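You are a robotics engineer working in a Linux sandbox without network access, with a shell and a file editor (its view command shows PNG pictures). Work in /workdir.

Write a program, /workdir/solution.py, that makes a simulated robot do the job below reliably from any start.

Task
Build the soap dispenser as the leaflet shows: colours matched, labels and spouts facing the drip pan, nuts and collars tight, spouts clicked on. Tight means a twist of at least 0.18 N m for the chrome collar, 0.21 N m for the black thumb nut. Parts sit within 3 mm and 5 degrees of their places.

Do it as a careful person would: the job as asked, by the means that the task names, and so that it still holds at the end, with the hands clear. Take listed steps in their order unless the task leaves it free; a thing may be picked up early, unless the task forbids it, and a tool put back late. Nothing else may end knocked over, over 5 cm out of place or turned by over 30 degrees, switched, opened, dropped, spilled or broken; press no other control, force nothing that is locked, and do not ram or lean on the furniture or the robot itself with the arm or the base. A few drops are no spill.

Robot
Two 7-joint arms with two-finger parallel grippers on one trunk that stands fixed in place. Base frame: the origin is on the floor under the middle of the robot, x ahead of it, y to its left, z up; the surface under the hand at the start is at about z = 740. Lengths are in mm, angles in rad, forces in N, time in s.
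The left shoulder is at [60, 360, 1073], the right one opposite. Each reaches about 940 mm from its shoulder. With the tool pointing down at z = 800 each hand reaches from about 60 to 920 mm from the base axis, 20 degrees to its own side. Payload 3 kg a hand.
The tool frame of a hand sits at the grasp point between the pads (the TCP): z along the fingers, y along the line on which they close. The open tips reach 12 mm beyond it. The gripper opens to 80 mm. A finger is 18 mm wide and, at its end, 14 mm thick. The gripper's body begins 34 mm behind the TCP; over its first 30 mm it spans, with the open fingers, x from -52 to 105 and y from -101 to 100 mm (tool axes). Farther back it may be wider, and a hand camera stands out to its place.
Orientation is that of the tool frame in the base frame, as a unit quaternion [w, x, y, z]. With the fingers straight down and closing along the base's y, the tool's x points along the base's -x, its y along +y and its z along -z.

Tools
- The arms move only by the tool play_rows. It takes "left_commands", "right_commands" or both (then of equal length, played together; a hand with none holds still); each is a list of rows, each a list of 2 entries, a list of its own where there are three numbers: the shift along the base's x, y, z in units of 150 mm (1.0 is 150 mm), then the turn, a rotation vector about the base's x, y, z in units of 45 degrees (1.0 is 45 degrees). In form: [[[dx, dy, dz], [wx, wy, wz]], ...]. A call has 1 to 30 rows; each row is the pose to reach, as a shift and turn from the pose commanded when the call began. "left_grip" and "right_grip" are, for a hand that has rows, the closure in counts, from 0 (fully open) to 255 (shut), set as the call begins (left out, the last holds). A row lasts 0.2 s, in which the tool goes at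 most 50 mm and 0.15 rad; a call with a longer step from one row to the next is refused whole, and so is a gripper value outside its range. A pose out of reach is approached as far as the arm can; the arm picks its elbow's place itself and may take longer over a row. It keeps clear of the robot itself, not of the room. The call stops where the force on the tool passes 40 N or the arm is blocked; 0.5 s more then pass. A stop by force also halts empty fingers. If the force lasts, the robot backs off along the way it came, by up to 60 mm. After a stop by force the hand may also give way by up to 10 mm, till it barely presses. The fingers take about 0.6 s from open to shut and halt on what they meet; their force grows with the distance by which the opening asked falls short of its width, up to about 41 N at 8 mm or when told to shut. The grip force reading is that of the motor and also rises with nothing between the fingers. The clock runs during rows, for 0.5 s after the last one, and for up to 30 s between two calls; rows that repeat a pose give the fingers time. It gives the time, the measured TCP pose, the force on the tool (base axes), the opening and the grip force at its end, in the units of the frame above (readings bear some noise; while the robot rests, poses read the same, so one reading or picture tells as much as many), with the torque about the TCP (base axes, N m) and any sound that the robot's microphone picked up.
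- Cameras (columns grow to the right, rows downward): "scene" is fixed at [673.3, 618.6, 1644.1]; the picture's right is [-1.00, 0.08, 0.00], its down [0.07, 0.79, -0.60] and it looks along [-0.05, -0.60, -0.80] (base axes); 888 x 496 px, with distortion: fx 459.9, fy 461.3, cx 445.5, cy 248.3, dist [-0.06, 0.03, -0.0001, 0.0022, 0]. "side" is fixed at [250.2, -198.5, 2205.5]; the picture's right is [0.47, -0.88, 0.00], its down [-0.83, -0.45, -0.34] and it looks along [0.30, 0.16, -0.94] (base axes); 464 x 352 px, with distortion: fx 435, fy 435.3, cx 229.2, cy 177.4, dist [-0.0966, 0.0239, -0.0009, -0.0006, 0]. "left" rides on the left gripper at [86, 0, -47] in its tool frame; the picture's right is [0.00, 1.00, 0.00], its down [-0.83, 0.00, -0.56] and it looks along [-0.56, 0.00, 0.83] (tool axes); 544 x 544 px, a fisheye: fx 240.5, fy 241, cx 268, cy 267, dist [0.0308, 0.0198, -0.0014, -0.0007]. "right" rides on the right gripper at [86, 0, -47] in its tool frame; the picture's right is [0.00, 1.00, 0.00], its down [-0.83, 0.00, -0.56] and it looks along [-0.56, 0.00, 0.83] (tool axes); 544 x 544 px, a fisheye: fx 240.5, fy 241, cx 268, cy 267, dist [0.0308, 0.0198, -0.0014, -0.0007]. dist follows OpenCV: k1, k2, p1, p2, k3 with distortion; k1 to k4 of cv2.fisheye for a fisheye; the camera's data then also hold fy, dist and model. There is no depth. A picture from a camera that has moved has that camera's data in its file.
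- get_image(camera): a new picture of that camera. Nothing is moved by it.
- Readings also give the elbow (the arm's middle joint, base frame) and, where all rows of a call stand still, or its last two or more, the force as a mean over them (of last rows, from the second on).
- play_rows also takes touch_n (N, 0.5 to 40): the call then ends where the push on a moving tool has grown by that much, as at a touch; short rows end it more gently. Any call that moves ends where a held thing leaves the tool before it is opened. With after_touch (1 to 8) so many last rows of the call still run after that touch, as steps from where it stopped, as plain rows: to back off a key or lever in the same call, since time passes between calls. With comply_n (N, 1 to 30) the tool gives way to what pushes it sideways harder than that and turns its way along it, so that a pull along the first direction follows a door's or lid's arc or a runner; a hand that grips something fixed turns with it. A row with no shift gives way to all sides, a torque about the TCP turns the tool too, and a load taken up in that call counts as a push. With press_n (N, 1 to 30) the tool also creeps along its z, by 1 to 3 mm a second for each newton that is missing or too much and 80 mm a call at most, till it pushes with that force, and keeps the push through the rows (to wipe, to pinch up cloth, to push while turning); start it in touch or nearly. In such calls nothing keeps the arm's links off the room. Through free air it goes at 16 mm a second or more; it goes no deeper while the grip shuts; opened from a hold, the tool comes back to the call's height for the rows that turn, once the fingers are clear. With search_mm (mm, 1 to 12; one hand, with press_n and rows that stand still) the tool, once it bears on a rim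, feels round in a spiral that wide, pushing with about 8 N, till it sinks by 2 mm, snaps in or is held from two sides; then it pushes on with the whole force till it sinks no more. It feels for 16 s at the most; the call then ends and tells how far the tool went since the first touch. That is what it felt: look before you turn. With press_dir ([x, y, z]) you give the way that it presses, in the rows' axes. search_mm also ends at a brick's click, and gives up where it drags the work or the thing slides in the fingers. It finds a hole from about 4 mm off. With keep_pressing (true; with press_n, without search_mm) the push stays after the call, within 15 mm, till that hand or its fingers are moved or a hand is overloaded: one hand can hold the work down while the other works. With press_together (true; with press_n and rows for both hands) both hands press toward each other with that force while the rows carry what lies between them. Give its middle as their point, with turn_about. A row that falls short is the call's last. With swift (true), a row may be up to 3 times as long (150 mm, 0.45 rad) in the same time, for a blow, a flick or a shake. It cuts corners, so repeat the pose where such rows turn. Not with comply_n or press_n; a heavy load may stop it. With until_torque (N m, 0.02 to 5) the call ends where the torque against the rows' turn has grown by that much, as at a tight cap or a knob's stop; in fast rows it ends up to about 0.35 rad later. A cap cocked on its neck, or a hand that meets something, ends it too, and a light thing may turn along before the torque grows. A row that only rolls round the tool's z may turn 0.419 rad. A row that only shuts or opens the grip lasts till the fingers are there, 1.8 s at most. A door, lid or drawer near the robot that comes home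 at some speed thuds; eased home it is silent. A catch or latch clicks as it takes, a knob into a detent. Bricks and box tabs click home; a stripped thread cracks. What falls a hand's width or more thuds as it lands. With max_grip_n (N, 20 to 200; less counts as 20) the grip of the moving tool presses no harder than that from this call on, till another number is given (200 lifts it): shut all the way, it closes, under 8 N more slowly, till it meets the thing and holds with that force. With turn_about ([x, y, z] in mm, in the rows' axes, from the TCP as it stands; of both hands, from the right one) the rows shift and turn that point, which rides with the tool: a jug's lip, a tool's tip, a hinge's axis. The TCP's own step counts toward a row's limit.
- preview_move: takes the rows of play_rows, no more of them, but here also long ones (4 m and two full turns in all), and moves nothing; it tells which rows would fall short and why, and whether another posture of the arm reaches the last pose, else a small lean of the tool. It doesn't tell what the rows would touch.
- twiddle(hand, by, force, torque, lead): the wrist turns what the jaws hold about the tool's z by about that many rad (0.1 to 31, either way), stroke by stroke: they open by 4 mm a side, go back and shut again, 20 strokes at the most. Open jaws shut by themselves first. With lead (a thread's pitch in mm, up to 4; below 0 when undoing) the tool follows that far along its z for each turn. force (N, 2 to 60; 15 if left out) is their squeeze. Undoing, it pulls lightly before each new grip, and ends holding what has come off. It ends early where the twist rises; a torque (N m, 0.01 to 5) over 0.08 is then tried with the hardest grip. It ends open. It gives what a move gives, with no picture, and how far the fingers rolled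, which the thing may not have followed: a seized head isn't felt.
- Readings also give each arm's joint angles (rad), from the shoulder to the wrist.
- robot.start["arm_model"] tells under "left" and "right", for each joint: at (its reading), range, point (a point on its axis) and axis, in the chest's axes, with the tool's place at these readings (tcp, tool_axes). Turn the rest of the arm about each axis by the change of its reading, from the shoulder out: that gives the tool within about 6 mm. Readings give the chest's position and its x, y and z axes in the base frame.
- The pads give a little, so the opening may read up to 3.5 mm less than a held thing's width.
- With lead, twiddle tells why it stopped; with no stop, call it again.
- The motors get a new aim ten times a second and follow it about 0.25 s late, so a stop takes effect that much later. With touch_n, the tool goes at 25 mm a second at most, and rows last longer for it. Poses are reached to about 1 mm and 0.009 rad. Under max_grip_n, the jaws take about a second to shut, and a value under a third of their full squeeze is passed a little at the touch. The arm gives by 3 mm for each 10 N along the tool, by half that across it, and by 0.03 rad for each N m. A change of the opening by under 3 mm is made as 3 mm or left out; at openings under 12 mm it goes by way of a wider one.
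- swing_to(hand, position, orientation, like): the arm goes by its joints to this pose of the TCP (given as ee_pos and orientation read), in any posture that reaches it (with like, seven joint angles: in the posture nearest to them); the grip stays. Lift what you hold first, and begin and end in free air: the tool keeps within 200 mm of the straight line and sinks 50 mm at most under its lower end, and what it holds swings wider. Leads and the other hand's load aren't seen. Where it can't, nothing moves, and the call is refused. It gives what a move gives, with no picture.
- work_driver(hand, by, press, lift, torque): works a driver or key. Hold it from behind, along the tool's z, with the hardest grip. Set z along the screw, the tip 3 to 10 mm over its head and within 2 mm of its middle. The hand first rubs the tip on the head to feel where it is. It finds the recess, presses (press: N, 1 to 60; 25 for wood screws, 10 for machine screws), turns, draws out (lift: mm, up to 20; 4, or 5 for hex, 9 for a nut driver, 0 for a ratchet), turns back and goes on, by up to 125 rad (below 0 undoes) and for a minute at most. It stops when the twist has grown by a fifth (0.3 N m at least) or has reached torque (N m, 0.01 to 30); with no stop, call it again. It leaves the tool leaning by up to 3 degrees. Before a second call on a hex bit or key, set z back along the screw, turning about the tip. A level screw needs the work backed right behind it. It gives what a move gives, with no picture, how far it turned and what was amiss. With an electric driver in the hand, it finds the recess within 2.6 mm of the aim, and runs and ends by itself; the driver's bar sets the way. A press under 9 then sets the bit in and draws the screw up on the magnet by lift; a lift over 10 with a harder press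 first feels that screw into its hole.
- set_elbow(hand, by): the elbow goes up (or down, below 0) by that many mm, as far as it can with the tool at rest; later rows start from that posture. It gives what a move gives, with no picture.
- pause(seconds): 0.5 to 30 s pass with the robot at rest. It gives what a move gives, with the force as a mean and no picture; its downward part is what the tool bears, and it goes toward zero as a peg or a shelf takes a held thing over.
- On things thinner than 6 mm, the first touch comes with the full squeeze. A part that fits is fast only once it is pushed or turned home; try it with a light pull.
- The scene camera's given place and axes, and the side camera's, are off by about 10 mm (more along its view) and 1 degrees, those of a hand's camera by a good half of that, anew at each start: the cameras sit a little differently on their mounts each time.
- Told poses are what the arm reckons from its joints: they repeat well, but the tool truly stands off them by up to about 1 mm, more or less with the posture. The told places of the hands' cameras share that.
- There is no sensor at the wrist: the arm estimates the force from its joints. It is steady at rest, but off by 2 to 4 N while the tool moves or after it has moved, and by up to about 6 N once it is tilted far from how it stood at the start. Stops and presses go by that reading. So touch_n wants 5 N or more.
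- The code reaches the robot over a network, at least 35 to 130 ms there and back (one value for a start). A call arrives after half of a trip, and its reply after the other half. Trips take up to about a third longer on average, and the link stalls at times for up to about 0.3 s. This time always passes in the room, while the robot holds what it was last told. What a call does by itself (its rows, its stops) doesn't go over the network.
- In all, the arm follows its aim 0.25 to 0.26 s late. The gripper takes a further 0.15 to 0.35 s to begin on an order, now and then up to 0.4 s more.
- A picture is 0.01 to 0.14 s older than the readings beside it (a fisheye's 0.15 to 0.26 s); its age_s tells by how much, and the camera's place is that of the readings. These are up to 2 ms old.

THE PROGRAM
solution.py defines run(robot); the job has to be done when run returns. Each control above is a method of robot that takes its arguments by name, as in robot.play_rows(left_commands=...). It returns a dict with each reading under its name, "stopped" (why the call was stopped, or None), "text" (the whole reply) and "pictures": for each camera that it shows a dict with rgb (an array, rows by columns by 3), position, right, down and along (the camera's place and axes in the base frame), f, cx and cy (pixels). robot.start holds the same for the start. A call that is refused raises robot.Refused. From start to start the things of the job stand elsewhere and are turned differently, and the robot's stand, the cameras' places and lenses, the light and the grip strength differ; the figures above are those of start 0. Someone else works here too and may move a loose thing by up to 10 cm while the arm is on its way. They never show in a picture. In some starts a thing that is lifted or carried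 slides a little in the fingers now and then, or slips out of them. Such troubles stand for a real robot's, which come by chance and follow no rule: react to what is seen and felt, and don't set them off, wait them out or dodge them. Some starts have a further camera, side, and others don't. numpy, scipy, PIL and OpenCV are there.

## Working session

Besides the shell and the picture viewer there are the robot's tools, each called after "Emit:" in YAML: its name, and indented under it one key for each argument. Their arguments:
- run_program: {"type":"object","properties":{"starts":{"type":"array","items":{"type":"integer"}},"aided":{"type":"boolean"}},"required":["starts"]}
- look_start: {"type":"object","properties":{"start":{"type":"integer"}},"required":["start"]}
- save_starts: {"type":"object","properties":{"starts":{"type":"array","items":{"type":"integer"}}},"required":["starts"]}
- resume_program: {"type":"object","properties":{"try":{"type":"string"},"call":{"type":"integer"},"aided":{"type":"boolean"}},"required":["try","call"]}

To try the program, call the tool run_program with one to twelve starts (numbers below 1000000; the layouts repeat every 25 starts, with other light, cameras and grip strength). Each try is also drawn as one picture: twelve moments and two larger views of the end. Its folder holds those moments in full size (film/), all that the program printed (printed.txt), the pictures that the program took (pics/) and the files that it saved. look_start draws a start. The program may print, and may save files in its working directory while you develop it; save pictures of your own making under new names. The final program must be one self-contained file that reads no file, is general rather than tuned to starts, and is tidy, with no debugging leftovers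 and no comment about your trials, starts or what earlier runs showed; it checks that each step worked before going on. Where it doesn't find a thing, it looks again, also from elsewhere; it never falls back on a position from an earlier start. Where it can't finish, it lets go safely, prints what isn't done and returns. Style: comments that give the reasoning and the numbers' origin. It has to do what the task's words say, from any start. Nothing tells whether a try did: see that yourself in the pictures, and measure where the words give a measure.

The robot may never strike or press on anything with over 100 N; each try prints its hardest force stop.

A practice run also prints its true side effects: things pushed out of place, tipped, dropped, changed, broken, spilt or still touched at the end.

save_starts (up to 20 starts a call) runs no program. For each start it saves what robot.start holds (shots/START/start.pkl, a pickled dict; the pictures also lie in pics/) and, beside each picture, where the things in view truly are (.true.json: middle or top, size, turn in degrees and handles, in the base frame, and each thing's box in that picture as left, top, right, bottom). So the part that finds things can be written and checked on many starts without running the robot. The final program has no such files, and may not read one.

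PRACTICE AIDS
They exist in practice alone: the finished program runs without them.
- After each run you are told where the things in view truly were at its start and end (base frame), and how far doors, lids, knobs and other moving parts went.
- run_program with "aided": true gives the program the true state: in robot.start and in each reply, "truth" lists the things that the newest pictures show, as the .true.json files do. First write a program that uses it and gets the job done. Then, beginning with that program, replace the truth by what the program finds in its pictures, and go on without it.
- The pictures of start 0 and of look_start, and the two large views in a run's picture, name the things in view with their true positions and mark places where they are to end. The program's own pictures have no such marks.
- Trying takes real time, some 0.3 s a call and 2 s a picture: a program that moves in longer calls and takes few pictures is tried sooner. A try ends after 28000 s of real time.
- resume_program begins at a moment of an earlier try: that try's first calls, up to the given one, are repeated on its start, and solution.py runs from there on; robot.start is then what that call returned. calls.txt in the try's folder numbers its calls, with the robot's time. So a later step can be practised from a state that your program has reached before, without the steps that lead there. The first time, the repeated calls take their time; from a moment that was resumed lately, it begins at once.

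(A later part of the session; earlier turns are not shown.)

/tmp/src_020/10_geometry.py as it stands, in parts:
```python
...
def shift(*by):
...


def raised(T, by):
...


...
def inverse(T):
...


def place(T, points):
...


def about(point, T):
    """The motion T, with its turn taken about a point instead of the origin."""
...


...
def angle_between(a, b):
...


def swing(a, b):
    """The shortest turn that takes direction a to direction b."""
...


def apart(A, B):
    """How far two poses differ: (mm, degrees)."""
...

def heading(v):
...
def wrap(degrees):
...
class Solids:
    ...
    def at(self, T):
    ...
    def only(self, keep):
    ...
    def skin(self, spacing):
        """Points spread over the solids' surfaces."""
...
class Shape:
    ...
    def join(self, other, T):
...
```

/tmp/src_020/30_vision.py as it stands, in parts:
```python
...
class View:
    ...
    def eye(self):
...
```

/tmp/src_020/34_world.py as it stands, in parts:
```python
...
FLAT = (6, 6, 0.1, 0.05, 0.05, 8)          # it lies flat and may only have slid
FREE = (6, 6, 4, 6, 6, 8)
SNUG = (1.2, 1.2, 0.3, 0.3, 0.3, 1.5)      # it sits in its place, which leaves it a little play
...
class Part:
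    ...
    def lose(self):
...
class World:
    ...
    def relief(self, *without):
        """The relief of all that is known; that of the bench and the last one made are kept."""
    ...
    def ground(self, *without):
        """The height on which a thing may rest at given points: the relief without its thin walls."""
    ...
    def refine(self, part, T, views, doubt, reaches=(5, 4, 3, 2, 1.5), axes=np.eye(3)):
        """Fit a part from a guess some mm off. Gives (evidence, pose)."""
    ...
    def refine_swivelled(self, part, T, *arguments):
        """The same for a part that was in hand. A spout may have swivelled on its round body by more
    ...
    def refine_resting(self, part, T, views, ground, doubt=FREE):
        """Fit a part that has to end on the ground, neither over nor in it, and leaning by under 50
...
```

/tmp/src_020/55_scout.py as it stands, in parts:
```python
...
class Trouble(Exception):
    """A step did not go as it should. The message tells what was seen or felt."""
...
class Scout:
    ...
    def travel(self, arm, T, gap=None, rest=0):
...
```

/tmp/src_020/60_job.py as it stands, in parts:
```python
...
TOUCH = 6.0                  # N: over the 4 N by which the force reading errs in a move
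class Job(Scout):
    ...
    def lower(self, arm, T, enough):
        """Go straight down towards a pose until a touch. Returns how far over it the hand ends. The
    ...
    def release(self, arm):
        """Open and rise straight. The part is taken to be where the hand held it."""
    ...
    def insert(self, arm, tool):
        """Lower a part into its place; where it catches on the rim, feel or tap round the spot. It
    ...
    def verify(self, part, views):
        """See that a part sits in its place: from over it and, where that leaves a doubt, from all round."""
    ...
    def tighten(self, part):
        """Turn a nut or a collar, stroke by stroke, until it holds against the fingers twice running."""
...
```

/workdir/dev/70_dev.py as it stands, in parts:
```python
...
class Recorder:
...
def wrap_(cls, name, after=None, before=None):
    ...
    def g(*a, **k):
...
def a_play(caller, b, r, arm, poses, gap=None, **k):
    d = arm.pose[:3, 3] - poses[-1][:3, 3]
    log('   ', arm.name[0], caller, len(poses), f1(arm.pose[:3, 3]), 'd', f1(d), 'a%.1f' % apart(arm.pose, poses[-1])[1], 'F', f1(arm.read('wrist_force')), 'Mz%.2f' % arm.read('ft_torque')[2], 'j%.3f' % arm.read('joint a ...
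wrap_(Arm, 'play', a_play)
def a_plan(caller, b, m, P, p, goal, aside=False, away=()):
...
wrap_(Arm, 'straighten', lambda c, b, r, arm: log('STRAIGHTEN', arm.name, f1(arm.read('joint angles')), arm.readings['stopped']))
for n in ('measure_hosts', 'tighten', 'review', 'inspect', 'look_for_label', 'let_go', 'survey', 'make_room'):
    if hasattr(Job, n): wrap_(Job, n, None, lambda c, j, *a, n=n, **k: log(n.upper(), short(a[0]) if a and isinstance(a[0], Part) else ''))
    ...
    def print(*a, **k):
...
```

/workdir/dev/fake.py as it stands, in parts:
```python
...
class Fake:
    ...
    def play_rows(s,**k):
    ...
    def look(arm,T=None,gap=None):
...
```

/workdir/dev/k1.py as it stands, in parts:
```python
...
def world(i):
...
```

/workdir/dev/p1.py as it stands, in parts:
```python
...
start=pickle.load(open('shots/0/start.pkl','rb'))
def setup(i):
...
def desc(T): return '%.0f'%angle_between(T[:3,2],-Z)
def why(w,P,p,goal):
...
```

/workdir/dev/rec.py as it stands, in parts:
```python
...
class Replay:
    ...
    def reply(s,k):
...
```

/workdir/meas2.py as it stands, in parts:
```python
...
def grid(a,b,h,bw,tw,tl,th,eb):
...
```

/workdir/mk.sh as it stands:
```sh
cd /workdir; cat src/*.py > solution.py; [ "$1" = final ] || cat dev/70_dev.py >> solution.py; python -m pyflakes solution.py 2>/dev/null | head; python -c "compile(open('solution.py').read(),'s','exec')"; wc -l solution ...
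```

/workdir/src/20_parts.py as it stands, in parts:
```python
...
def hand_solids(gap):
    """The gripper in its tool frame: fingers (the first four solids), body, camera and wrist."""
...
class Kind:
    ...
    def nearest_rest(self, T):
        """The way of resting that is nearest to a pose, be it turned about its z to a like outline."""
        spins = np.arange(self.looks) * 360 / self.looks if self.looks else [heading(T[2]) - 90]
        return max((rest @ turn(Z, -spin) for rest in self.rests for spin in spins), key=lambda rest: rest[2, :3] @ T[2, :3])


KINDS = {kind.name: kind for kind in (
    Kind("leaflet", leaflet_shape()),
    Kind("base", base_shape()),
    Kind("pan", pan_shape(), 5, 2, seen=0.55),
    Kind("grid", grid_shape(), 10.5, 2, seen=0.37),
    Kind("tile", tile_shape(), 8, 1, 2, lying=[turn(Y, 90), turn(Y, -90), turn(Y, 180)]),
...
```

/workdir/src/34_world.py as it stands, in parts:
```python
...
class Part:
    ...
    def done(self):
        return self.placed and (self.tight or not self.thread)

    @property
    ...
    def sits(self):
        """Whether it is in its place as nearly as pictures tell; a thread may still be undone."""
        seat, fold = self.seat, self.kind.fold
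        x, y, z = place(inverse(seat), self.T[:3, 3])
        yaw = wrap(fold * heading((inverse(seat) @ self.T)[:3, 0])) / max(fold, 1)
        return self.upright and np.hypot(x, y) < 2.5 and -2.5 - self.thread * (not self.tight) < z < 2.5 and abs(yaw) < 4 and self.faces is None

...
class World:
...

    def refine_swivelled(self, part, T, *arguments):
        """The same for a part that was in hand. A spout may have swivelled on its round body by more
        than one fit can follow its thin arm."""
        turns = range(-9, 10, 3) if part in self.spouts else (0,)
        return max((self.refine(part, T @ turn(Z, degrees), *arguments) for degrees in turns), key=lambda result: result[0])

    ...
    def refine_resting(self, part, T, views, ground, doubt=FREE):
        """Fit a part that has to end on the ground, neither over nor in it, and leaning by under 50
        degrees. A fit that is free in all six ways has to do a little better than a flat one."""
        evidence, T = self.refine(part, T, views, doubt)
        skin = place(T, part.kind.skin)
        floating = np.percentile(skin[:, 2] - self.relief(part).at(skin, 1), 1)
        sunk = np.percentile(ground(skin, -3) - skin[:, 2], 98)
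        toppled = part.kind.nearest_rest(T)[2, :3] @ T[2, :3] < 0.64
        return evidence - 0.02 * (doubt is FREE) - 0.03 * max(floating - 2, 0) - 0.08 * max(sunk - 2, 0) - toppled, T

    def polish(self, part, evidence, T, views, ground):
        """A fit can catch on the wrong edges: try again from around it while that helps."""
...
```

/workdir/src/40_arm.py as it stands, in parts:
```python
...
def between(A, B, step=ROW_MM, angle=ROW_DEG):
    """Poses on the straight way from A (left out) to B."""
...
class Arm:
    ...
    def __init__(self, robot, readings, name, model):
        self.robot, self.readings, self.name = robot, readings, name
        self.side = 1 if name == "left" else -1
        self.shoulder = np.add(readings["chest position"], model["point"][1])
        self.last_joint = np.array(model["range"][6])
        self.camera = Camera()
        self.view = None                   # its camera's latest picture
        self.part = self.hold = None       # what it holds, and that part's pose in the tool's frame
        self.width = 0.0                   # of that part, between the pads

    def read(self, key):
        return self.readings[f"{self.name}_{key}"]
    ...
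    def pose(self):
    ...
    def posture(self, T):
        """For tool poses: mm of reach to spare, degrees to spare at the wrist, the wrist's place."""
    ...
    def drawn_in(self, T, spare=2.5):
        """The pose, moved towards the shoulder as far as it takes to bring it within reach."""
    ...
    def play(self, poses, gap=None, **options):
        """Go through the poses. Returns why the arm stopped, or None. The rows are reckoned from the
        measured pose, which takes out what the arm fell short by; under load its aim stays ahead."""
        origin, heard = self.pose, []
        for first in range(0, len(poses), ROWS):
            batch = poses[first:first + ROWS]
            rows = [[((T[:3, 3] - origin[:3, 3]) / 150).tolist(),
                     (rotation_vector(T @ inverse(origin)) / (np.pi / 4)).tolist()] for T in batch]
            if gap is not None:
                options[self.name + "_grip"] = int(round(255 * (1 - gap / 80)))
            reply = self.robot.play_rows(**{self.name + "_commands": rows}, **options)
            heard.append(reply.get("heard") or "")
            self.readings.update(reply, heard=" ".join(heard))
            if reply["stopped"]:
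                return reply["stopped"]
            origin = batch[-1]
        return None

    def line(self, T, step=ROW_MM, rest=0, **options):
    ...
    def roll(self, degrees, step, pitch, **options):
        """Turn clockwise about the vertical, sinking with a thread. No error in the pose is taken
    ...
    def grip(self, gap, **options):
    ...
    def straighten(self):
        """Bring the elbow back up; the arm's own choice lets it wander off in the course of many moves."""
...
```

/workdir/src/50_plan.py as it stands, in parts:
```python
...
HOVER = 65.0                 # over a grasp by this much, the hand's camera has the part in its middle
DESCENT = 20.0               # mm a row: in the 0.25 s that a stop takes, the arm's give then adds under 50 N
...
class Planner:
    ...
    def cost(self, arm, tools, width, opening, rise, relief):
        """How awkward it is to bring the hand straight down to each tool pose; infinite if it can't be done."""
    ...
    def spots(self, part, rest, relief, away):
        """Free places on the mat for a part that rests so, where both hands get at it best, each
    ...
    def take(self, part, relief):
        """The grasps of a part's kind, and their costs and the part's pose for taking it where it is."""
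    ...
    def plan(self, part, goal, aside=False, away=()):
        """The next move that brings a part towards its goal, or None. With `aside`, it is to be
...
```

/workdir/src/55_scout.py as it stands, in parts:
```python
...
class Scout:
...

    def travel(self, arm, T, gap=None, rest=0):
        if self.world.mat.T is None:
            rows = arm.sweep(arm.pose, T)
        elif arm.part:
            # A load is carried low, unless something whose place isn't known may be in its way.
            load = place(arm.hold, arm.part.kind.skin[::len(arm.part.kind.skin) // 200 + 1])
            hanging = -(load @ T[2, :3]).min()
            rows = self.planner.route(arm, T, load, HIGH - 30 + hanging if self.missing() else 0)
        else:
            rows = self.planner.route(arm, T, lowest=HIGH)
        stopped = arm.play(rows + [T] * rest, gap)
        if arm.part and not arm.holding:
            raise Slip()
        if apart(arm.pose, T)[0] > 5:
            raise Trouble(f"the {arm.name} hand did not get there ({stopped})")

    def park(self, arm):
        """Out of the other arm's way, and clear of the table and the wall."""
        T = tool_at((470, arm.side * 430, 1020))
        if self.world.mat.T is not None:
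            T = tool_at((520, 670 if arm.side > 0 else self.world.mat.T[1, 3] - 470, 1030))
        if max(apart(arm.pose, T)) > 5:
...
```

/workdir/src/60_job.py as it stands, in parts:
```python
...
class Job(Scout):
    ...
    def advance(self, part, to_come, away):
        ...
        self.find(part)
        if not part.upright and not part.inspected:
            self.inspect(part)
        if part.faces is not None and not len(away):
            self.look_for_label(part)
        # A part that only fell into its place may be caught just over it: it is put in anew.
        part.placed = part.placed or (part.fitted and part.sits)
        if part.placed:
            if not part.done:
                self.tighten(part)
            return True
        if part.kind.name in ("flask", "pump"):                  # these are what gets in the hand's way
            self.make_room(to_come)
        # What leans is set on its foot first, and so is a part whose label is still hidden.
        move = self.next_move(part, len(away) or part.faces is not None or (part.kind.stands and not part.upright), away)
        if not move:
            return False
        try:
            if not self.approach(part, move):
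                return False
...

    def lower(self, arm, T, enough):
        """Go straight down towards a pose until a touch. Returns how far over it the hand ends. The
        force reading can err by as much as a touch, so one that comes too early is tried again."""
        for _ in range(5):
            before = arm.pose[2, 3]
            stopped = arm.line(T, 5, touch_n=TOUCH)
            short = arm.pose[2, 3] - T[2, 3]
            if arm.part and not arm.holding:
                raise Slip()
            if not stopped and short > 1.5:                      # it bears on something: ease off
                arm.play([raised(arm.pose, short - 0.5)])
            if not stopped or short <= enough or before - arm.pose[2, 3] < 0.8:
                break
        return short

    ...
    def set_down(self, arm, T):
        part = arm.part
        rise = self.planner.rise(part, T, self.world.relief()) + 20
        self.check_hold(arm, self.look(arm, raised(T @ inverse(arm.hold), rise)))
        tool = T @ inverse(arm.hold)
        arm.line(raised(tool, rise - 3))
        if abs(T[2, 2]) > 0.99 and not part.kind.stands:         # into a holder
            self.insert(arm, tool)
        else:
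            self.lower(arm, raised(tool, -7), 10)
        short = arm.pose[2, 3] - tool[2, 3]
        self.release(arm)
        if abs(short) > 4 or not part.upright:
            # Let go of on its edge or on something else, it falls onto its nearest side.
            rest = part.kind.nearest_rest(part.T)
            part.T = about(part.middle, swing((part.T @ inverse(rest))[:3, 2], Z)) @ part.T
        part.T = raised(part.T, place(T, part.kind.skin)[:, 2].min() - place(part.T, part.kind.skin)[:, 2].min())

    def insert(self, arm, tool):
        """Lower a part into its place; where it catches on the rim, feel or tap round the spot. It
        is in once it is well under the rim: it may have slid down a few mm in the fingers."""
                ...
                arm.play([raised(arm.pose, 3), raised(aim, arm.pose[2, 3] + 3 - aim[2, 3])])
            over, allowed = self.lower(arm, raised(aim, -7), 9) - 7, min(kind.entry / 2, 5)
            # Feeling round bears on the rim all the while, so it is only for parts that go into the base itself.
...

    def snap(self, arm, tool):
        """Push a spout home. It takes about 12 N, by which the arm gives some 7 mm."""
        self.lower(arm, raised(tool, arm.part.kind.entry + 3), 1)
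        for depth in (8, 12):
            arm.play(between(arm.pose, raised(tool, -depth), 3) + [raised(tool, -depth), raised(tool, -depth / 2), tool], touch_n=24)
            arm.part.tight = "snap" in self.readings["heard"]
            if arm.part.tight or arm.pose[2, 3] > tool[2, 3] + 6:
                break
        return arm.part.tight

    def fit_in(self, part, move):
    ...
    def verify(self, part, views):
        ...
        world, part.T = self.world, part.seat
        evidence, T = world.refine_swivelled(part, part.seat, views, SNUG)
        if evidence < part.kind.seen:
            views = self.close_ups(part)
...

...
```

```bash
cd /workdir && cat > dev/p8.py <<'EOF'
import sys; sys.argv=sys.argv[:1]
exec(open('/workdir/dev/p1.py').read())
kind=KINDS['spout']; g=G[kind]
for r in range(4):
    T=kind.rests[r]@g.T
    lean=np.degrees(np.arccos(np.clip(-T[:,2,2],-1,1)))
    low=[]
    for k in range(len(T)):
        pts=place(T[k],hand_solids(g.width[k]).only(slice(0,4)).skin(3)) if g.width[k]>60 and lean[k]<63 and g.cost[k]<1.5 else None
        if pts is not None: low.append('%.0f:%.1f'%(lean[k],pts[:,2].min()))
    print(r,' '.join(low))
EOF
python dev/p8.py
```

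```text
{'pan': 234, 'grid': 664, 'tile': 392, 'flask': 1320, 'bar': 120, 'nut': 108, 'pump': 39, 'collar': 30, 'spout': 2658} 6.579160690307617
0 41:2.4 48:2.2 55:2.1 62:2.2 62:2.2 55:2.1 48:2.2 41:2.4 62:2.2 55:2.1 48:2.2 41:2.4 41:2.4 48:2.2 55:2.1 62:2.2
1 49:0.6 42:0.6 35:0.6 28:0.6 21:0.6 14:0.6 7:0.6 0:0.6 7:0.6 14:0.6 21:0.6 28:0.6 35:0.6 42:0.6 49:0.6 49:0.6 42:0.6 35:0.6 28:0.6 21:0.6 14:0.6 7:0.6 0:0.6 7:0.6 14:0.6 21:0.6 28:0.6 35:0.6 42:0.6 49:0.6 42:-10.7 49:-10.9 55:-11.0 62:-10.9 62:-10.9 55:-11.0 49:-10.9 42:-10.7
2 49:0.6 42:0.6 35:0.6 28:0.6 21:0.6 14:0.6 7:0.6 0:0.6 7:0.6 14:0.6 21:0.6 28:0.6 35:0.6 42:0.6 49:0.6 49:0.6 42:0.6 35:0.6 28:0.6 21:0.6 14:0.6 7:0.6 0:0.6 7:0.6 14:0.6 21:0.6 28:0.6 35:0.6 42:0.6 49:0.6 62:-10.9 55:-11.0 49:-10.9 42:-10.7 42:-10.7 49:-10.9 55:-11.0 62:-10.9
3 62:-4.6 55:-4.7 48:-4.6 41:-4.4 41:-4.4 48:-4.6 55:-4.7 62:-4.6 41:-4.4 48:-4.6 55:-4.7 62:-4.6 62:-4.6 55:-4.7 48:-4.6 41:-4.4 49:1.2 42:1.2 35:1.2 28:1.2 21:1.2 14:1.2 7:1.2 0:1.2 7:1.2 14:1.2 21:1.2 28:1.2 35:1.2 42:1.2 49:1.2 49:1.2 42:1.2 35:1.2 28:1.2 21:1.2 14:1.2 7:1.2 0:1.2 7:1.2 14:1.2 21:1.2 28:1.2 35:1.2 42:1.2 49:1.2
```

```bash
cd /workdir && cat > /tmp/e1.py <<'EOF'
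import sys; sys.path.insert(0,'dev'); from sub import sub
sub(50,'''        """The part at a pose, tipped about each grasp's closing line and standing on its edge."""
        R = np.zeros((len(grasps.T), 4, 4)) + np.eye(4)
        R[:, :3, :3] = Rotation.from_rotvec(grasps.T[:, :3, 1] * np.radians(degrees)).as_matrix()
        poses = T @ shift(kind.middle) @ R @ shift(-kind.middle)''','''        """The part at a pose, tipped about each grasp's closing line and standing on its edge. To lay
        it down, that line is also made level, or the lower finger would reach the mat first."""
        R, closing = np.zeros((len(grasps.T), 4, 4)) + np.eye(4), grasps.T[:, :3, 1]
        levelling = np.cross(T[2, :3], closing) * (closing @ T[2, :3])[:, None] * (abs(T[2, 2]) < 0.5)
        R[:, :3, :3] = (Rotation.from_rotvec(levelling) * Rotation.from_rotvec(closing * np.radians(degrees))).as_matrix()
        poses = T @ shift(kind.middle) @ R @ shift(-kind.middle)''')
sub(50,'''                for tip in (0, -12, 12, -24, 24) if turned_over and (kind.stands or T[2, 2] < 0.75) else (0,):''',
'''                for tip in (0, -12, 12, -24, 24) if turned_over and (kind.stands or T[2, 2] < 0.75) else (0,):''')
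EOF
python /tmp/e1.py && cat > dev/p7.py <<'EOF'
import sys; sys.argv=sys.argv[:1]
exec(open('/workdir/dev/p1.py').read())
for i in (1,3,5,6,19):
    w,P=setup(i); P.grasps=G; B=w.base
    p=w.spouts[0]; f=w.flasks[0]; goal=B.T@shift(0,f.y,131)
    S=P.spots(p,p.kind.rests[3],w.relief(p),())
    for T,_ in S[::len(S)//3][:3]:
        p.T=T; s=''
        for k in range(5):
            t=time.time(); m=P.plan(p,goal); t=time.time()-t
            if m is None: s+='NONE %.0fs'%t+why(w,P,p,goal); break
            s+='%s w%.0f %s>%s t%.0f c%.1f (%.0fs) | '%(m.arm.name[0],m.width,desc(m.start@m.grasp),desc(m.to@m.grasp),angle_between(m.to[:3,2],Z),m.cost,t); p.T=m.to
            if m.final: break
            rest=p.kind.nearest_rest(m.to); R=m.to@inverse(rest); p.T=about(p.middle,swing(R[:3,2],Z))@p.T; p.T=raised(p.T,748-place(p.T,p.kind.skin)[:,2].min())
        print(i,s,flush=True)
EOF
time python dev/p7.py
```

```text
{'pan': 234, 'grid': 664, 'tile': 392, 'flask': 1320, 'bar': 120, 'nut': 108, 'pump': 39, 'collar': 30, 'spout': 2658} 4.157863140106201
1 NONE 5s take ok put ok

1 NONE 4s take ok put ok

1 l w69 21>45 t114 c33.8 (5s) | r w69 35>31 t24 c17.7 (1s) | r w24 7>7 t0 c1.9 (0s) | 
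3 NONE 5s take ok put ok

3 NONE 5s take ok put ok

3 NONE 0s take at [651. -78. 760.] t180 -1.2 l 21 fing pan [612. -84. 761.] put ok

5 NONE 0s take at [635.  50. 760.] t180 -10.9 l 35 fing base [685.  48. 749.] put ok

5 r w69 35>31 t114 c36.5 (3s) | l w69 28>38 t24 c20.2 (1s) | r w24 7>7 t0 c1.8 (0s) | 
5 NONE 3s take ok put ok

6 NONE 0s take at [635.  66. 760.] t180 -4.4 l 14 fing pan [651.  35. 758.] put ok

6 NONE 0s take at [619.  82. 760.] t180 -9.7 l 41 fing pan [649.  36. 752.] put ok

6 l w69 35>31 t114 c36.3 (4s) | l w69 35>31 t24 c19.0 (1s) | l w24 7>7 t0 c1.8 (0s) | 
19 NONE 0s take at [691.  15. 760.] t180 -60.6 r 14 body purple flask [793.  29. 802.] put ok

19 NONE 2s take ok put ok

19 NONE 2s take ok put ok

real	0m48.107s
user	1m23.997s
sys	0m0.588s
```

```bash
cd /workdir && cat > dev/p7.py <<'EOF'
import sys; sys.argv=sys.argv[:1]
exec(open('/workdir/dev/p1.py').read())
def built(w):
    B=w.base; w.pan.T=B.T@shift(-70,0,0); w.grid.T=w.pan.T@shift(0,0,4); w.bar.T=B.T@shift(0,0,90.5)
    for p in w.tiles: p.T=B.T@shift(-35,p.y,0)
    for p in w.flasks: p.T=B.T@shift(0,p.y,0)
    for p,y in zip(w.nuts,(130,-130)): p.T=B.T@shift(0,y,95.5)
    for p,f in zip(w.pumps,w.flasks): p.T=f.T@shift(0,0,111)
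    for p,f in zip(w.collars,w.flasks): p.T=f.T@shift(0,0,99)
if __name__=='__main__':
  rng=np.random.default_rng(0)
  for i in (1,3,5,6,19,2,4):
    w,P=setup(i); P.grasps=G; B=w.base; built(w)
    p=w.spouts[0]; f=w.flasks[0]; goal=B.T@shift(0,f.y,131)
    S=P.spots(p,p.kind.rests[3],w.relief(p),())
    for n in rng.permutation(len(S))[:3]:
        p.T=S[n][0]; s=''
        for k in range(5):
            t=time.time(); m=P.plan(p,goal); t=time.time()-t
            if m is None: s+='NONE %.0fs'%t+why(w,P,p,goal).strip(); break
            s+='%s w%.0f %s>%s t%.0f c%.1f (%.0fs) | '%(m.arm.name[0],m.width,desc(m.start@m.grasp),desc(m.to@m.grasp),angle_between(m.to[:3,2],Z),m.cost,t); p.T=m.to
            if m.final: break
            rest=p.kind.nearest_rest(m.to); R=m.to@inverse(rest); p.T=about(p.middle,swing(R[:3,2],Z))@p.T; p.T=raised(p.T,748-place(p.T,p.kind.skin)[:,2].min())
        print(i,s,flush=True)
EOF
time python dev/p7.py
```

```text
{'pan': 234, 'grid': 664, 'tile': 392, 'flask': 1320, 'bar': 120, 'nut': 108, 'pump': 39, 'collar': 30, 'spout': 2658} 3.5329325199127197
1 NONE 5stake ok put ok
1 NONE 5stake ok put ok
1 l w69 42>24 t114 c33.9 (5s) | l w69 42>36 t12 c17.5 (1s) | r w24 7>7 t0 c1.7 (0s) | 
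3 NONE 6stake ok put ok
3 r w69 28>50 t102 c33.7 (6s) | r w69 21>45 t24 c18.0 (1s) | r w24 7>7 t0 c1.7 (0s) | 
3 r w69 21>45 t114 c35.6 (6s) | r w69 21>45 t24 c18.0 (1s) | r w24 7>7 t0 c1.7 (0s) | 
5 NONE 7stake ok put ok
5 NONE 5stake ok put ok
5 NONE 5stake ok put ok
6 NONE 6stake ok put ok
6 r w69 28>50 t102 c33.8 (6s) | l w69 21>45 t24 c18.0 (1s) | r w24 7>7 t0 c1.7 (0s) | 
6 r w69 28>50 t102 c33.8 (7s) | l w69 21>45 t24 c18.0 (1s) | r w24 7>7 t0 c1.7 (0s) | 
19 NONE 5stake ok put ok
19 l w69 28>38 t114 c32.3 (6s) | l w69 21>45 t24 c16.3 (1s) | r w24 0>0 t0 c0.2 (0s) | 
19 l w69 28>38 t114 c32.1 (6s) | l w69 21>45 t24 c16.3 (1s) | r w24 0>0 t0 c0.2 (0s) | 
2 r w69 28>50 t102 c33.9 (6s) | l w69 21>45 t24 c18.0 (1s) | r w24 7>7 t0 c1.7 (0s) | 
2 l w69 28>50 t102 c33.4 (5s) | l w69 28>38 t24 c17.6 (1s) | l w24 7>7 t0 c1.7 (0s) | 
2 l w69 28>50 t102 c33.3 (6s) | l w69 28>38 t24 c17.6 (1s) | l w24 7>7 t0 c1.7 (0s) | 
4 NONE 5stake ok put ok
4 NONE 5stake ok put ok
4 NONE 4stake ok put ok
real	2m20.216s
user	4m16.931s
sys	0m0.867s
```

```bash
cd /workdir && cat > /tmp/e1.py <<'EOF'
import sys; sys.path.insert(0,'dev'); from sub import sub
sub(50,'''        # Costs are worked out backwards from the goal: by way of one place on the mat, and failing
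        # that by way of two. A part let go of on its edge, tipped by up to 24 degrees, falls onto its foot.
        upright, plain = kind.rests[:1], grasps.cost < 2
        now = kind.nearest_rest(part.T)
        lying = [now] + [rest for rest in kind.unheld if rest[2, 2] < 0.75 and not np.allclose(rest, now)]
        for rests, more in ((upright, False), (upright, plain), (lying if part.T[2, 2] < 0.75 else upright, False)):''',
'''        # Costs are worked out backwards from the goal: by way of one place on the mat, and failing
        # that by way of more. A part let go of on its edge, tipped by up to 24 degrees, falls onto its foot.
        upright, plain = kind.rests[:1], grasps.cost < 2
        now = kind.nearest_rest(part.T)
        lying = [now] + [rest for rest in kind.unheld if rest[2, 2] < 0.75 and not np.allclose(rest, now)]
        further = ([(upright, False)] if part.T[2, 2] > 0.75 else [(lying, False)] if part.T[2, 2] > -0.75
                   else [(lying, False), (lying, plain), ([now], False)])
        for rests, more in ((upright, False), (upright, plain), *further):''')
EOF
python /tmp/e1.py && time python dev/p7.py
```

```text
{'pan': 234, 'grid': 664, 'tile': 392, 'flask': 1320, 'bar': 120, 'nut': 108, 'pump': 39, 'collar': 30, 'spout': 2658} 4.221864938735962
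1 r w23 0>0 t180 c41.0 (8s) | l w69 42>24 t114 c33.3 (6s) | l w69 21>45 t24 c17.5 (1s) | l w24 7>7 t0 c1.6 (0s) | 
1 l w23 0>0 t180 c41.0 (7s) | l w69 42>24 t114 c33.3 (6s) | r w69 42>36 t12 c17.5 (1s) | r w24 7>7 t0 c1.7 (0s) | 
1 l w69 42>24 t114 c33.9 (6s) | l w69 42>36 t12 c17.5 (1s) | r w24 7>7 t0 c1.7 (0s) | 
3 l w23 0>0 t180 c40.0 (8s) | l w69 42>24 t114 c33.9 (6s) | l w69 28>38 t24 c17.7 (1s) | l w24 7>7 t0 c1.7 (0s) | 
3 r w69 28>50 t102 c33.7 (6s) | r w69 21>45 t24 c18.0 (1s) | r w24 7>7 t0 c1.7 (0s) | 
3 r w69 21>45 t114 c35.6 (6s) | r w69 21>45 t24 c18.0 (1s) | r w24 7>7 t0 c1.7 (0s) | 
5 r w23 0>0 t180 c39.6 (9s) | l w69 42>24 t114 c33.3 (6s) | r w69 35>43 t12 c17.4 (1s) | l w24 7>7 t0 c1.7 (0s) | 
5 r w23 0>0 t180 c41.0 (8s) | l w69 42>24 t114 c33.3 (5s) | l w69 21>45 t24 c17.5 (1s) | l w24 7>7 t0 c1.6 (0s) | 
5 l w23 0>0 t180 c39.5 (8s) | r w69 21>45 t114 c33.4 (6s) | l w69 21>45 t24 c17.5 (1s) | l w24 7>7 t0 c1.7 (0s) | 
6 l w23 0>0 t180 c39.6 (8s) | l w69 42>24 t114 c33.3 (5s) | l w69 21>45 t24 c17.5 (1s) | l w24 7>7 t0 c1.6 (0s) | 
6 r w69 28>50 t102 c33.8 (5s) | l w69 21>45 t24 c18.0 (1s) | r w24 7>7 t0 c1.7 (0s) | 
6 r w69 28>50 t102 c33.8 (5s) | l w69 21>45 t24 c18.0 (1s) | r w24 7>7 t0 c1.7 (0s) | 
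19 r w23 0>0 t180 c39.4 (8s) | r w69 42>24 t114 c31.8 (6s) | l w69 42>36 t12 c15.8 (1s) | r w24 0>0 t0 c0.3 (0s) | 
19 l w69 28>38 t114 c32.3 (5s) | l w69 21>45 t24 c16.3 (1s) | r w24 0>0 t0 c0.2 (0s) | 
19 l w69 28>38 t114 c32.1 (6s) | l w69 21>45 t24 c16.3 (1s) | r w24 0>0 t0 c0.2 (0s) | 
2 r w69 28>50 t102 c33.9 (6s) | l w69 21>45 t24 c18.0 (1s) | r w24 7>7 t0 c1.7 (0s) | 
2 l w69 28>50 t102 c33.4 (6s) | l w69 28>38 t24 c17.6 (1s) | l w24 7>7 t0 c1.7 (0s) | 
2 l w69 28>50 t102 c33.3 (6s) | l w69 28>38 t24 c17.6 (1s) | l w24 7>7 t0 c1.7 (0s) | 
4 r w23 0>0 t180 c39.6 (8s) | l w69 42>24 t114 c33.3 (5s) | r w69 42>36 t12 c17.5 (1s) | r w24 7>7 t0 c1.7 (0s) | 
4 l w23 0>0 t180 c39.6 (8s) | r w69 21>45 t114 c33.4 (6s) | l w69 21>45 t24 c17.5 (1s) | l w24 7>7 t0 c1.7 (0s) | 
4 r w23 0>0 t180 c41.0 (9s) | l w69 42>24 t114 c33.3 (6s) | l w69 21>45 t24 c17.5 (1s) | l w24 7>7 t0 c1.6 (0s) | 
real	4m2.945s
user	7m25.962s
sys	0m0.843s
```

```bash
cd /workdir && cat > /tmp/e1.py <<'EOF'
import sys; sys.path.insert(0,'dev'); from sub import sub
sub(50,'''        further = ([(upright, False)] if part.T[2, 2] > 0.75 else [(lying, False)] if part.T[2, 2] > -0.75
                   else [(lying, False), (lying, plain), ([now], False)])
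''','''        further = [(lying, plain), ([now], False)] if part.T[2, 2] < -0.75 else [(lying if part.T[2, 2] < 0.75 else upright, False)]
''')
EOF
python /tmp/e1.py; grep -h -B6 -A3 " snap " runs/020_start17/log.txt | cut -c1-190 | head -40; echo; grep -h -B2 -A1 " snap " runs/020_start16/log.txt runs/019_start19/log.txt | cut -c1-190
```

```text
118|243   fit <genexpr> ospout e0.12 d 0.1,0.0,-0.8 r 0.9,-2.3,0.1 tru -0.1,2.9,0.9 pic 30
118|243   fit <genexpr> ospout e0.09 d 0.0,0.1,0.0 r 0.3,-0.8,-0.0 tru -0.2,4.0,0.1 pic 30
118|243   base check_host e0.52 d -0.3,0.2 r0.14 782.6,-59.6 pic 30
118|243   fit check_host oflask e0.56 d 0.0,0.2,0.0 r -0.0,-0.0,-0.0 tru -0.9,0.1,-0.5 pic 30
119|244     r line 1 784.2,-60.3,935.4 d 0.2,-0.2,0.3 a0.5 F 1.0,-1.4,1.3 Mz-0.06 j0.063 q0.4,0.9,0.0,-0.0 g23.0/41  
120|245     r line 3 784.1,-59.9,924.0 d 0.1,0.2,-0.1 a0.2 F 0.0,-3.8,1.8 Mz0.01 j0.058 q0.4,1.0,0.0,-0.0 g23.0/41  
121|248     r snap 11 785.5,-59.4,911.6 d 1.5,0.7,1.5 a0.3 F 0.5,-2.9,1.7 Mz-0.01 j0.059 q0.4,1.0,0.0,-0.0 g23.0/41 11 (right hand): the force on the tool changed by as much as 
122|250     r snap 8 782.9,-60.2,911.0 d -1.1,-0.1,0.9 a0.4 F 4.2,-1.0,3.6 Mz-0.02 j0.065 q0.4,1.0,0.0,-0.0 g23.0/41  
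123|251     r line 2 783.0,-60.5,938.1 d -1.0,-0.4,-1.0 a0.7 F 2.1,-2.0,1.4 Mz-0.02 j0.056 q0.4,1.0,0.1,-0.0 g23.0/42  
123|251 LET_GO 
124|254     r travel 13 772.9,-274.2,796.4 d 0.2,-0.0,0.3 a0.1 F 0.6,-2.8,0.7 Mz0.00 j-0.225 q0.1,0.9,0.0,-0.0 g23.0/41  
--
195|388   fit <genexpr> ospout e0.12 d 0.0,-0.1,-0.7 r 0.9,-2.4,0.0 tru 0.2,1.9,0.7 pic 57
195|388   fit <genexpr> ospout e0.12 d 0.1,0.0,1.6 r -0.8,2.0,0.0 tru 0.0,3.0,-1.6 pic 57
195|388   base check_host e0.15 d -0.9,-0.3 r0.16 782.3,-60.0 pic 57
195|388   fit check_host oflask e0.18 d 0.1,-0.1,0.0 r -0.0,0.0,-0.1 tru 62.3,2.8,-19.4 pic 57
196|389     r line 1 783.7,-59.8,935.1 d 0.2,-0.1,0.3 a0.4 F 0.9,-1.6,0.2 Mz0.05 j0.063 q0.4,1.0,0.0,-0.0 g23.0/41  
197|390     r line 3 783.4,-60.2,924.1 d -0.1,-0.5,0.3 a0.6 F 0.0,-3.8,2.2 Mz-0.07 j0.052 q0.4,1.0,0.0,-0.0 g23.0/41  
198|393     r snap 11 784.0,-59.2,909.2 d 0.5,0.5,-0.6 a0.4 F 0.2,-2.8,-0.3 Mz-0.21 j0.063 q0.4,1.0,0.0,-0.0 g23.0/41  
199|395     r snap 7 783.9,-59.6,910.0 d 0.4,0.1,0.2 a0.3 F 1.4,-2.0,-0.3 Mz-0.09 j0.065 q0.4,1.0,0.0,-0.0 g23.0/40  
200|396     r line 2 782.6,-59.7,938.4 d -0.9,0.0,-0.4 a0.2 F 0.5,-2.9,-0.8 Mz-0.02 j0.056 q0.4,0.9,0.0,-0.0 g23.0/40  
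200|396 LET_GO 
201|400     r travel 13 635.2,-167.8,791.5 d 0.6,-0.6,-0.3 a0.3 F 2.0,-1.3,1.6 Mz0.06 j-1.393 q0.0,0.6,0.3,-0.3 g23.0/41  
--
254|494   fit <genexpr> ospout e0.19 d 0.0,0.0,-0.7 r -0.9,-2.6,-0.0 tru -0.0,2.2,0.7 pic 79
254|494   fit <genexpr> ospout e0.12 d 0.2,-0.0,0.9 r 0.3,0.7,-0.0 tru -0.4,3.4,-0.9 pic 79
254|494   base check_host e0.21 d -0.5,0.1 r0.10 782.6,-59.5 pic 79
254|494   fit check_host oflask e0.19 d -0.0,0.2,-0.0 r -0.0,-0.0,0.0 tru 63.7,2.3,-19.5 pic 79
255|495     r line 1 782.6,-59.6,935.2 d 0.7,-0.1,0.7 a0.5 F 1.7,-3.3,1.6 Mz-0.06 j0.789 q0.3,0.9,0.1,-0.1 g22.8/41  
256|497     r line 3 781.7,-59.3,923.0 d -0.2,0.2,-0.5 a0.3 F -0.4,-1.3,1.1 Mz-0.01 j0.778 q0.3,1.0,0.1,-0.1 g22.8/41  
257|499     r snap 11 781.7,-59.3,908.9 d -0.2,0.1,-0.6 a0.4 F 0.8,-1.8,-0.2 Mz-0.05 j0.787 q0.3,1.0,0.1,-0.1 g22.8/41  
258|501     r snap 7 782.3,-59.7,909.7 d 0.4,-0.3,0.2 a0.3 F 0.2,-2.1,0.2 Mz0.03 j0.780 q0.3,1.0,0.1,-0.1 g23.0/41  
259|502     r line 2 781.3,-59.6,938.9 d -0.6,-0.1,0.4 a0.3 F -0.4,-3.6,1.9 Mz-0.02 j0.785 q0.3,0.9,0.1,-0.1 g23.0/41  
259|502 LET_GO 
260|506     r travel 13 634.6,-167.0,791.0 d 0.6,0.8,-0.4 a0.3 F 0.8,-1.8,1.3 Mz0.06 j-0.641 q-0.1,0.7,0.4,-0.4 g23.0/41  
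--
317|607   fit <genexpr> ospout e0.24 d -0.1,-0.0,-1.1 r 0.0,-3.9,0.0 tru 0.5,2.2,1.7 pic 102
317|607   fit <genexpr> ospout e0.10 d 0.1,-0.1,0.1 r 0.0,-1.5,0.1 tru 0.2,3.4,0.5 pic 102
317|607   base check_host e0.31 d -0.5,0.5 r0.18 782.5,-59.3 pic 102
317|607   fit check_host oflask e0.00 d 0.1,0.1,0.0 r 0.0,-0.0,-0.0 tru 64.4,2.9,-19.4 pic 102

152|274     r line 1 783.7,-60.4,934.0 d -0.3,0.1,-0.7 a0.4 F -0.1,2.5,-0.8 Mz-0.05 j0.860 q0.2,1.0,0.3,-0.3 g23.1/29  
153|275     r line 3 784.5,-61.0,923.5 d 0.5,-0.5,-0.2 a0.3 F -0.7,2.1,-1.8 Mz0.08 j0.866 q0.2,1.0,0.3,-0.3 g23.1/29  
154|277     r snap 11 784.4,-60.0,910.2 d 0.4,0.5,0.5 a0.2 F -0.8,1.4,2.6 Mz-0.06 j0.864 q0.2,1.0,0.3,-0.3 g23.1/29  snap
155|279     r grip 1 784.2,-59.9,909.7 d -0.2,0.1,-0.5 a0.0 F 0.4,3.2,0.4 Mz-0.04 j0.864 q0.2,1.0,0.3,-0.3 g35.3/0  
--
607|1186     r line 1 781.0,-89.3,938.3 d -0.1,-0.0,0.5 a0.3 F 0.3,-0.3,-0.7 Mz0.20 j0.295 q0.1,0.7,0.3,-0.4 g22.9/43  
608|1187     r line 3 780.6,-89.0,926.4 d -0.5,0.3,-0.4 a0.3 F 0.1,-1.1,-0.6 Mz0.18 j0.311 q0.1,0.7,0.3,-0.5 g22.9/43  
609|1190     r snap 11 781.7,-89.5,912.7 d 0.6,-0.2,-0.1 a0.2 F -0.9,0.3,1.5 Mz0.23 j0.309 q0.1,0.7,0.3,-0.5 g22.9/43  snap
610|1191     r grip 1 781.7,-89.8,912.7 d -0.0,-0.3,0.0 a0.4 F -0.8,-0.9,-0.1 Mz0.27 j0.312 q0.1,0.7,0.3,-0.5 g35.9/0  
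--
621|1208     r line 1 786.4,-161.3,936.3 d 1.0,-0.7,0.9 a0.5 F -1.3,-1.9,-0.6 Mz0.27 j-0.267 q0.0,0.9,0.4,-0.4 g22.9/43  
622|1209     r line 3 785.4,-159.7,923.5 d 0.0,0.9,-0.9 a0.2 F -1.5,-2.0,0.9 Mz0.15 j-0.251 q0.0,0.9,0.4,-0.4 g22.9/43  
623|1212     r snap 11 785.0,-160.2,910.3 d -0.4,0.4,-0.1 a0.3 F -1.3,-0.5,0.7 Mz0.22 j-0.253 q0.0,0.9,0.4,-0.4 g22.9/43  snap
624|1213     r grip 1 785.2,-160.4,910.2 d 0.2,-0.2,-0.1 a0.4 F -1.6,-1.9,0.0 Mz0.18 j-0.251 q0.0,0.9,0.4,-0.4 g35.1/0  
--
763|1560     r line 1 783.0,-231.4,935.3 d -0.2,0.1,0.9 a0.5 F -0.2,-2.0,-0.5 Mz0.27 j0.902 q0.2,0.7,0.0,-0.0 g22.9/43  
764|1561     r line 3 782.7,-230.8,922.6 d -0.5,0.7,-0.8 a0.4 F -0.1,-1.9,-0.7 Mz0.31 j0.920 q0.2,0.7,0.0,-0.0 g22.9/43  
765|1564     r snap 11 783.9,-231.7,910.0 d 0.7,-0.3,0.6 a0.1 F -0.2,0.3,0.9 Mz0.21 j0.906 q0.2,0.7,0.0,-0.0 g22.9/43  snap
766|1565     r grip 1 783.9,-231.6,909.9 d 0.0,0.1,-0.1 a0.0 F -0.4,-0.9,-0.2 Mz0.25 j0.906 q0.2,0.7,0.0,-0.0 g35.1/0  
```

```bash
cd /workdir && cat > /tmp/e1.py <<'EOF'
import sys; sys.path.insert(0,'dev'); from sub import sub
# level ground
sub(34,'''        evidence, T = self.refine(part, T, views, doubt)
        skin = place(T, part.kind.skin)
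        floating = np.percentile(skin[:, 2] - self.relief(part).at(skin, 1), 1)
        sunk = np.percentile(ground(skin, -3) - skin[:, 2], 98)
        toppled = part.kind.nearest_rest(T)[2, :3] @ T[2, :3] < 0.64
        return evidence - 0.02 * (doubt is FREE) - 0.03 * max(floating - 2, 0) - 0.08 * max(sunk - 2, 0) - toppled, T''',
'''        evidence, T = self.refine(part, T, views, doubt)
        skin, rest = place(T, part.kind.skin), part.kind.nearest_rest(T)
        under, lean = self.relief(part).at(skin, 1), angle_between(rest[2, :3], T[2, :3])
        if doubt is FREE and lean < 12 and np.ptp(under) < 1:    # there is nothing for it to lean on
            T = part.kind.levelled(T)
            return self.refine_resting(part, raised(T, under[0] - place(T, part.kind.skin)[:, 2].min()), views, ground, FLAT)
        floating, sunk = np.percentile(skin[:, 2] - under, 1), np.percentile(ground(skin, -3) - skin[:, 2], 98)
        return evidence - 0.02 * (doubt is FREE) - 0.03 * max(floating - 2, 0) - 0.08 * max(sunk - 2, 0) - (lean > 50), T''')
sub(20,'''key=lambda rest: rest[2, :3] @ T[2, :3])
''','''key=lambda rest: rest[2, :3] @ T[2, :3])

    def levelled(self, T):
        """The pose, tipped about the part's middle onto its nearest side."""
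        return about(place(T, self.middle), swing((T @ inverse(self.nearest_rest(T)))[:3, 2], Z)) @ T
''')
sub(60,'''        if abs(short) > 4 or not part.upright:
            # Let go of on its edge or on something else, it falls onto its nearest side.
            rest = part.kind.nearest_rest(part.T)
            part.T = about(part.middle, swing((part.T @ inverse(rest))[:3, 2], Z)) @ part.T
        part.T = raised(part.T, place(T, part.kind.skin)[:, 2].min() - place(part.T, part.kind.skin)[:, 2].min())''',
'''        fallen = part.kind.levelled(part.T)                      # let go of on its edge, it falls onto its nearest side
        part.T = raised(fallen, place(T, part.kind.skin)[:, 2].min() - place(fallen, part.kind.skin)[:, 2].min())''')
sub(60,'''        short = arm.pose[2, 3] - tool[2, 3]
        self.release(arm)
        fallen''','''        self.release(arm)
        fallen''')
# sounds, reach
sub(40,'''        self.width = 0.0                   # of that part, between the pads
''','''        self.width = 0.0                   # of that part, between the pads
        self.heard = ""                    # the sounds that came with its moves
''')
sub(40,'''        measured pose, which takes out what the arm fell short by; under load its aim stays ahead."""
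        origin, heard = self.pose, []
''','''        measured pose, which takes out what the arm fell short by; under load its aim stays ahead.
        No pose is asked for that is out of reach: it could pull the elbow through straight."""
        origin, poses = self.pose, [self.drawn_in(T, 0.5) for T in poses]
''')
sub(40,'''            reply = self.robot.play_rows(**{self.name + "_commands": rows}, **options)
            heard.append(reply.get("heard") or "")
            self.readings.update(reply, heard=" ".join(heard))
''','''            reply = self.robot.play_rows(**{self.name + "_commands": rows}, **options)
            self.readings.update(reply)
            self.heard += reply.get("heard") or ""
''')
sub(55,'def travel(self, arm, T, gap=None, rest=0):','def travel(self, arm, T, gap=None, rest=0, again=True):')
sub(55,'''        if apart(arm.pose, T)[0] > 5:
            raise Trouble(f"the {arm.name} hand did not get there ({stopped})")
''','''        if apart(arm.pose, T)[0] > 5:
            if stopped or not again:
                raise Trouble(f"the {arm.name} hand did not get there ({stopped})")
            # Nothing was in its way, so a joint is at its end. High up, the arm can change its posture.
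            arm.line(raised(arm.pose, max(1020 - arm.pose[2, 3], 0)))
            arm.straighten()
            self.travel(arm, T, gap, rest, again=False)
''')
# spouts
sub(60,'''    def lower(self, arm, T, enough):''','''    def lower(self, arm, T, enough, step=5):''')
sub(60,'''stopped = arm.line(T, 5, touch_n=TOUCH)
            short''','''stopped = arm.line(T, step, touch_n=TOUCH)
            short''')
sub(60,'''self.lower(arm, raised(aim, -7), 9) - 7, min''','''self.lower(arm, raised(aim, -7), 9, 3) - 7, min''')
sub(60,'''        """Push a spout home. It takes about 12 N, by which the arm gives some 7 mm."""
        self.lower(arm, raised(tool, arm.part.kind.entry + 3), 1)
        for depth in (8, 12):
            arm.play(between(arm.pose, raised(tool, -depth), 3) + [raised(tool, -depth), raised(tool, -depth / 2), tool], touch_n=24)
            arm.part.tight = "snap" in self.readings["heard"]
            if arm.part.tight or arm.pose[2, 3] > tool[2, 3] + 6:
                break
        return arm.part.tight
''','''        """Put a spout on its stem and push it home. That takes about 12 N, by which the arm gives some 7 mm."""
        arm.heard = ""
        if self.insert(arm, tool):
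            home = raised(arm.pose, tool[2, 3] - arm.pose[2, 3])
            for deep in (raised(home, -8), raised(home, -12)):
                if "snap" not in arm.heard:
                    arm.play(between(arm.pose, deep, 3) + [deep] + between(deep, home, 6), touch_n=24)
        arm.part.tight = "snap" in arm.heard
        return arm.part.tight

    def point(self, part):
        """A spout that is clicked on still turns on its stem: turn it to face the drip pan."""
        grasps, cost, start = self.planner.take(part, self.world.relief(part))
        a, g = np.unravel_index(np.where(grasps.fine, cost, np.inf).argmin(), cost.shape)
        if np.isinf(cost[a, g]):
            raise Trouble("no hand can get at it to turn it")
        arm, tool = self.arms[a], start[a, g] @ grasps.T[g]
        self.look(arm, raised(tool, HOVER), grasps.opening[g])
        if self.lower(arm, tool, 1.5) < 2.5:
            arm.grip(0, max_grip_n=30)
            arm.roll(part.yaw, 2, 0)
            arm.grip(grasps.opening[g])
        arm.line(raised(arm.pose, HOVER), DESCENT, rest=2)
        self.verify(part, [self.look(arm)])
''')
sub(60,'''            if not part.done:
                self.tighten(part)
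            return True
''','''            if not part.done:
                (self.tighten if part.thread else self.point)(part)
            return part.done
''')
sub(34,'''        return self.placed and (self.tight or not self.thread)
''','''        """A spout is left with half of the 5 degrees that the task allows; the rest is for the eye's error."""
        return self.placed and (self.tight and abs(self.yaw) < 2.5 if self.kind.name == "spout" else self.tight or not self.thread)

    @property
    def yaw(self):
        """How far it is turned from its place."""
        return wrap(self.kind.fold * heading((inverse(self.seat) @ self.T)[:3, 0])) / max(self.kind.fold, 1)
''')
sub(34,'''        seat, fold = self.seat, self.kind.fold
        x, y, z = place(inverse(seat), self.T[:3, 3])
        yaw = wrap(fold * heading((inverse(seat) @ self.T)[:3, 0])) / max(fold, 1)
        return self.upright and np.hypot(x, y) < 2.5 and -2.5 - self.thread * (not self.tight) < z < 2.5 and abs(yaw) < 4 and self.faces is None''',
'''        x, y, z = place(inverse(self.seat), self.T[:3, 3])
        return self.upright and np.hypot(x, y) < 2.5 and -2.5 - self.thread * (not self.tight) < z < 2.5 and abs(self.yaw) < 4 and self.faces is None''')
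sub(34,'''    def refine_swivelled(self, part, T, *arguments):
        """The same for a part that was in hand. A spout may have swivelled on its round body by more
        than one fit can follow its thin arm."""
        turns = range(-9, 10, 3) if part in self.spouts else (0,)
''','''    def refine_swivelled(self, part, T, *arguments, most=9):
        """The same for a part that was in hand. A spout may have swivelled on its round body by more
        than one fit can follow its thin arm."""
        turns = range(-most, most + 1, 3) if part in self.spouts else (0,)
''')
sub(60,'''            evidence, T = world.refine_swivelled(part, part.seat, views, SNUG)
            if evidence < 0.8''','''            evidence, T = world.refine_swivelled(part, part.seat, views, SNUG, most=60)
            if evidence < 0.8''')
s=open('dev/70_dev.py').read()
s=s.replace("arm.readings['heard'].strip())","arm.heard[b:])").replace("wrap_(Arm, 'play', a_play)","wrap_(Arm, 'play', a_play, lambda c, arm, *a, **k: len(arm.heard))").replace("'survey', 'make_room')","'survey', 'make_room', 'point')")
open('dev/70_dev.py','w').write(s)
EOF
python /tmp/e1.py; grep -n "heard" src/*.py dev/fake.py; grep -l "did not get there" runs/020*/log.txt; cat mk.sh; cat dev/fall.sh
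```

```text
src/40_arm.py:46:        self.heard = ""                    # the sounds that came with its moves
src/40_arm.py:148:            self.heard += reply.get("heard") or ""
src/60_job.py:279:        arm.heard = ""
src/60_job.py:283:                if "snap" not in arm.heard:
src/60_job.py:285:        arm.part.tight = "snap" in arm.heard
dev/fake.py:9:        h='left' if 'left_commands' in k else 'right'; arm=s.job.arms[h=='right']; A=arm.told; prev=A; rows=k[h+'_commands']; assert len(rows)<=30; s.n+=1; s.t+=.6+.2*len(rows); stopped=None; heard=''
dev/fake.py:27:        if 'snap' in names: heard='snap'
dev/fake.py:39:        return dict(s.rd,stopped=stopped,heard=heard)
runs/020_start4/log.txt
cd /workdir; cat src/*.py > solution.py; [ "$1" = final ] || cat dev/70_dev.py >> solution.py; python -m pyflakes solution.py 2>/dev/null | head; python -c "compile(open('solution.py').read(),'s','exec')"; wc -l solution.py
export OMP_NUM_THREADS=1; cd /workdir; (python dev/fake.py $(seq 0 12) > v/o1.txt 2>&1 & python dev/fake.py $(seq 13 24) > v/o2.txt 2>&1; wait); cat v/o1.txt v/o2.txt | cut -c1-260
```

```bash
cd /workdir && cat > /tmp/e1.py <<'EOF'
import sys; sys.path.insert(0,'dev'); from sub import sub
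sub(60,'''            if evidence < 0.8 * part.kind.seen and not part.tight:
                part.lose()
                raise Trouble("it does not sit in its place")
        part.T = T
''','''        if evidence > 0.8 * part.kind.seen:
            part.T = T
        elif not part.tight:               # a click tells more than a poor picture
            part.lose()
            raise Trouble("it does not sit in its place")
''')
EOF
python /tmp/e1.py; bash mk.sh; export OMP_NUM_THREADS=1; time (python dev/fake.py 0 9 14 > v/o1.txt 2>&1 & python dev/fake.py 7 12 22 > v/o2.txt 2>&1; wait); cat v/o1.txt v/o2.txt | cut -c1-260
```

```text
2451 solution.py
STOP the green spout could not be put in its place
0 t 1108 calls 538 cpu 58 (9.2, 31, ['fit_in', 'advance']) barR* flaL* spoR* spoL*
STOP the green spout could not be put in its place
9 t 1099 calls 534 cpu 46 (9.2, 31, ['fit_in', 'advance']) barR* nutL* spoR*
STOP the green spout could not be put in its place
14 t 1133 calls 557 cpu 68 (8.6, 52, ['fit_in', 'advance']) flaL* flaR* barR* spoR* flaL*
STOP the green spout could not be put in its place
7 t 1136 calls 558 cpu 74 (7.7, 355, ['approach', 'advance']) barR* flaL* flaR* flaL* nutL*
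STOP the green spout could not be put in its place
12 t 1127 calls 557 cpu 54 (9.2, 40, ['fit_in', 'advance']) griR* barR* flaL* flaL* colL*
STOP the green spout could not be put in its place
22 t 1070 calls 535 cpu 53 (9.2, 30, ['fit_in', 'advance']) barL* flaL* nutR* spoR*
real	3m3.088s
user	5m46.839s
sys	0m4.186s
```

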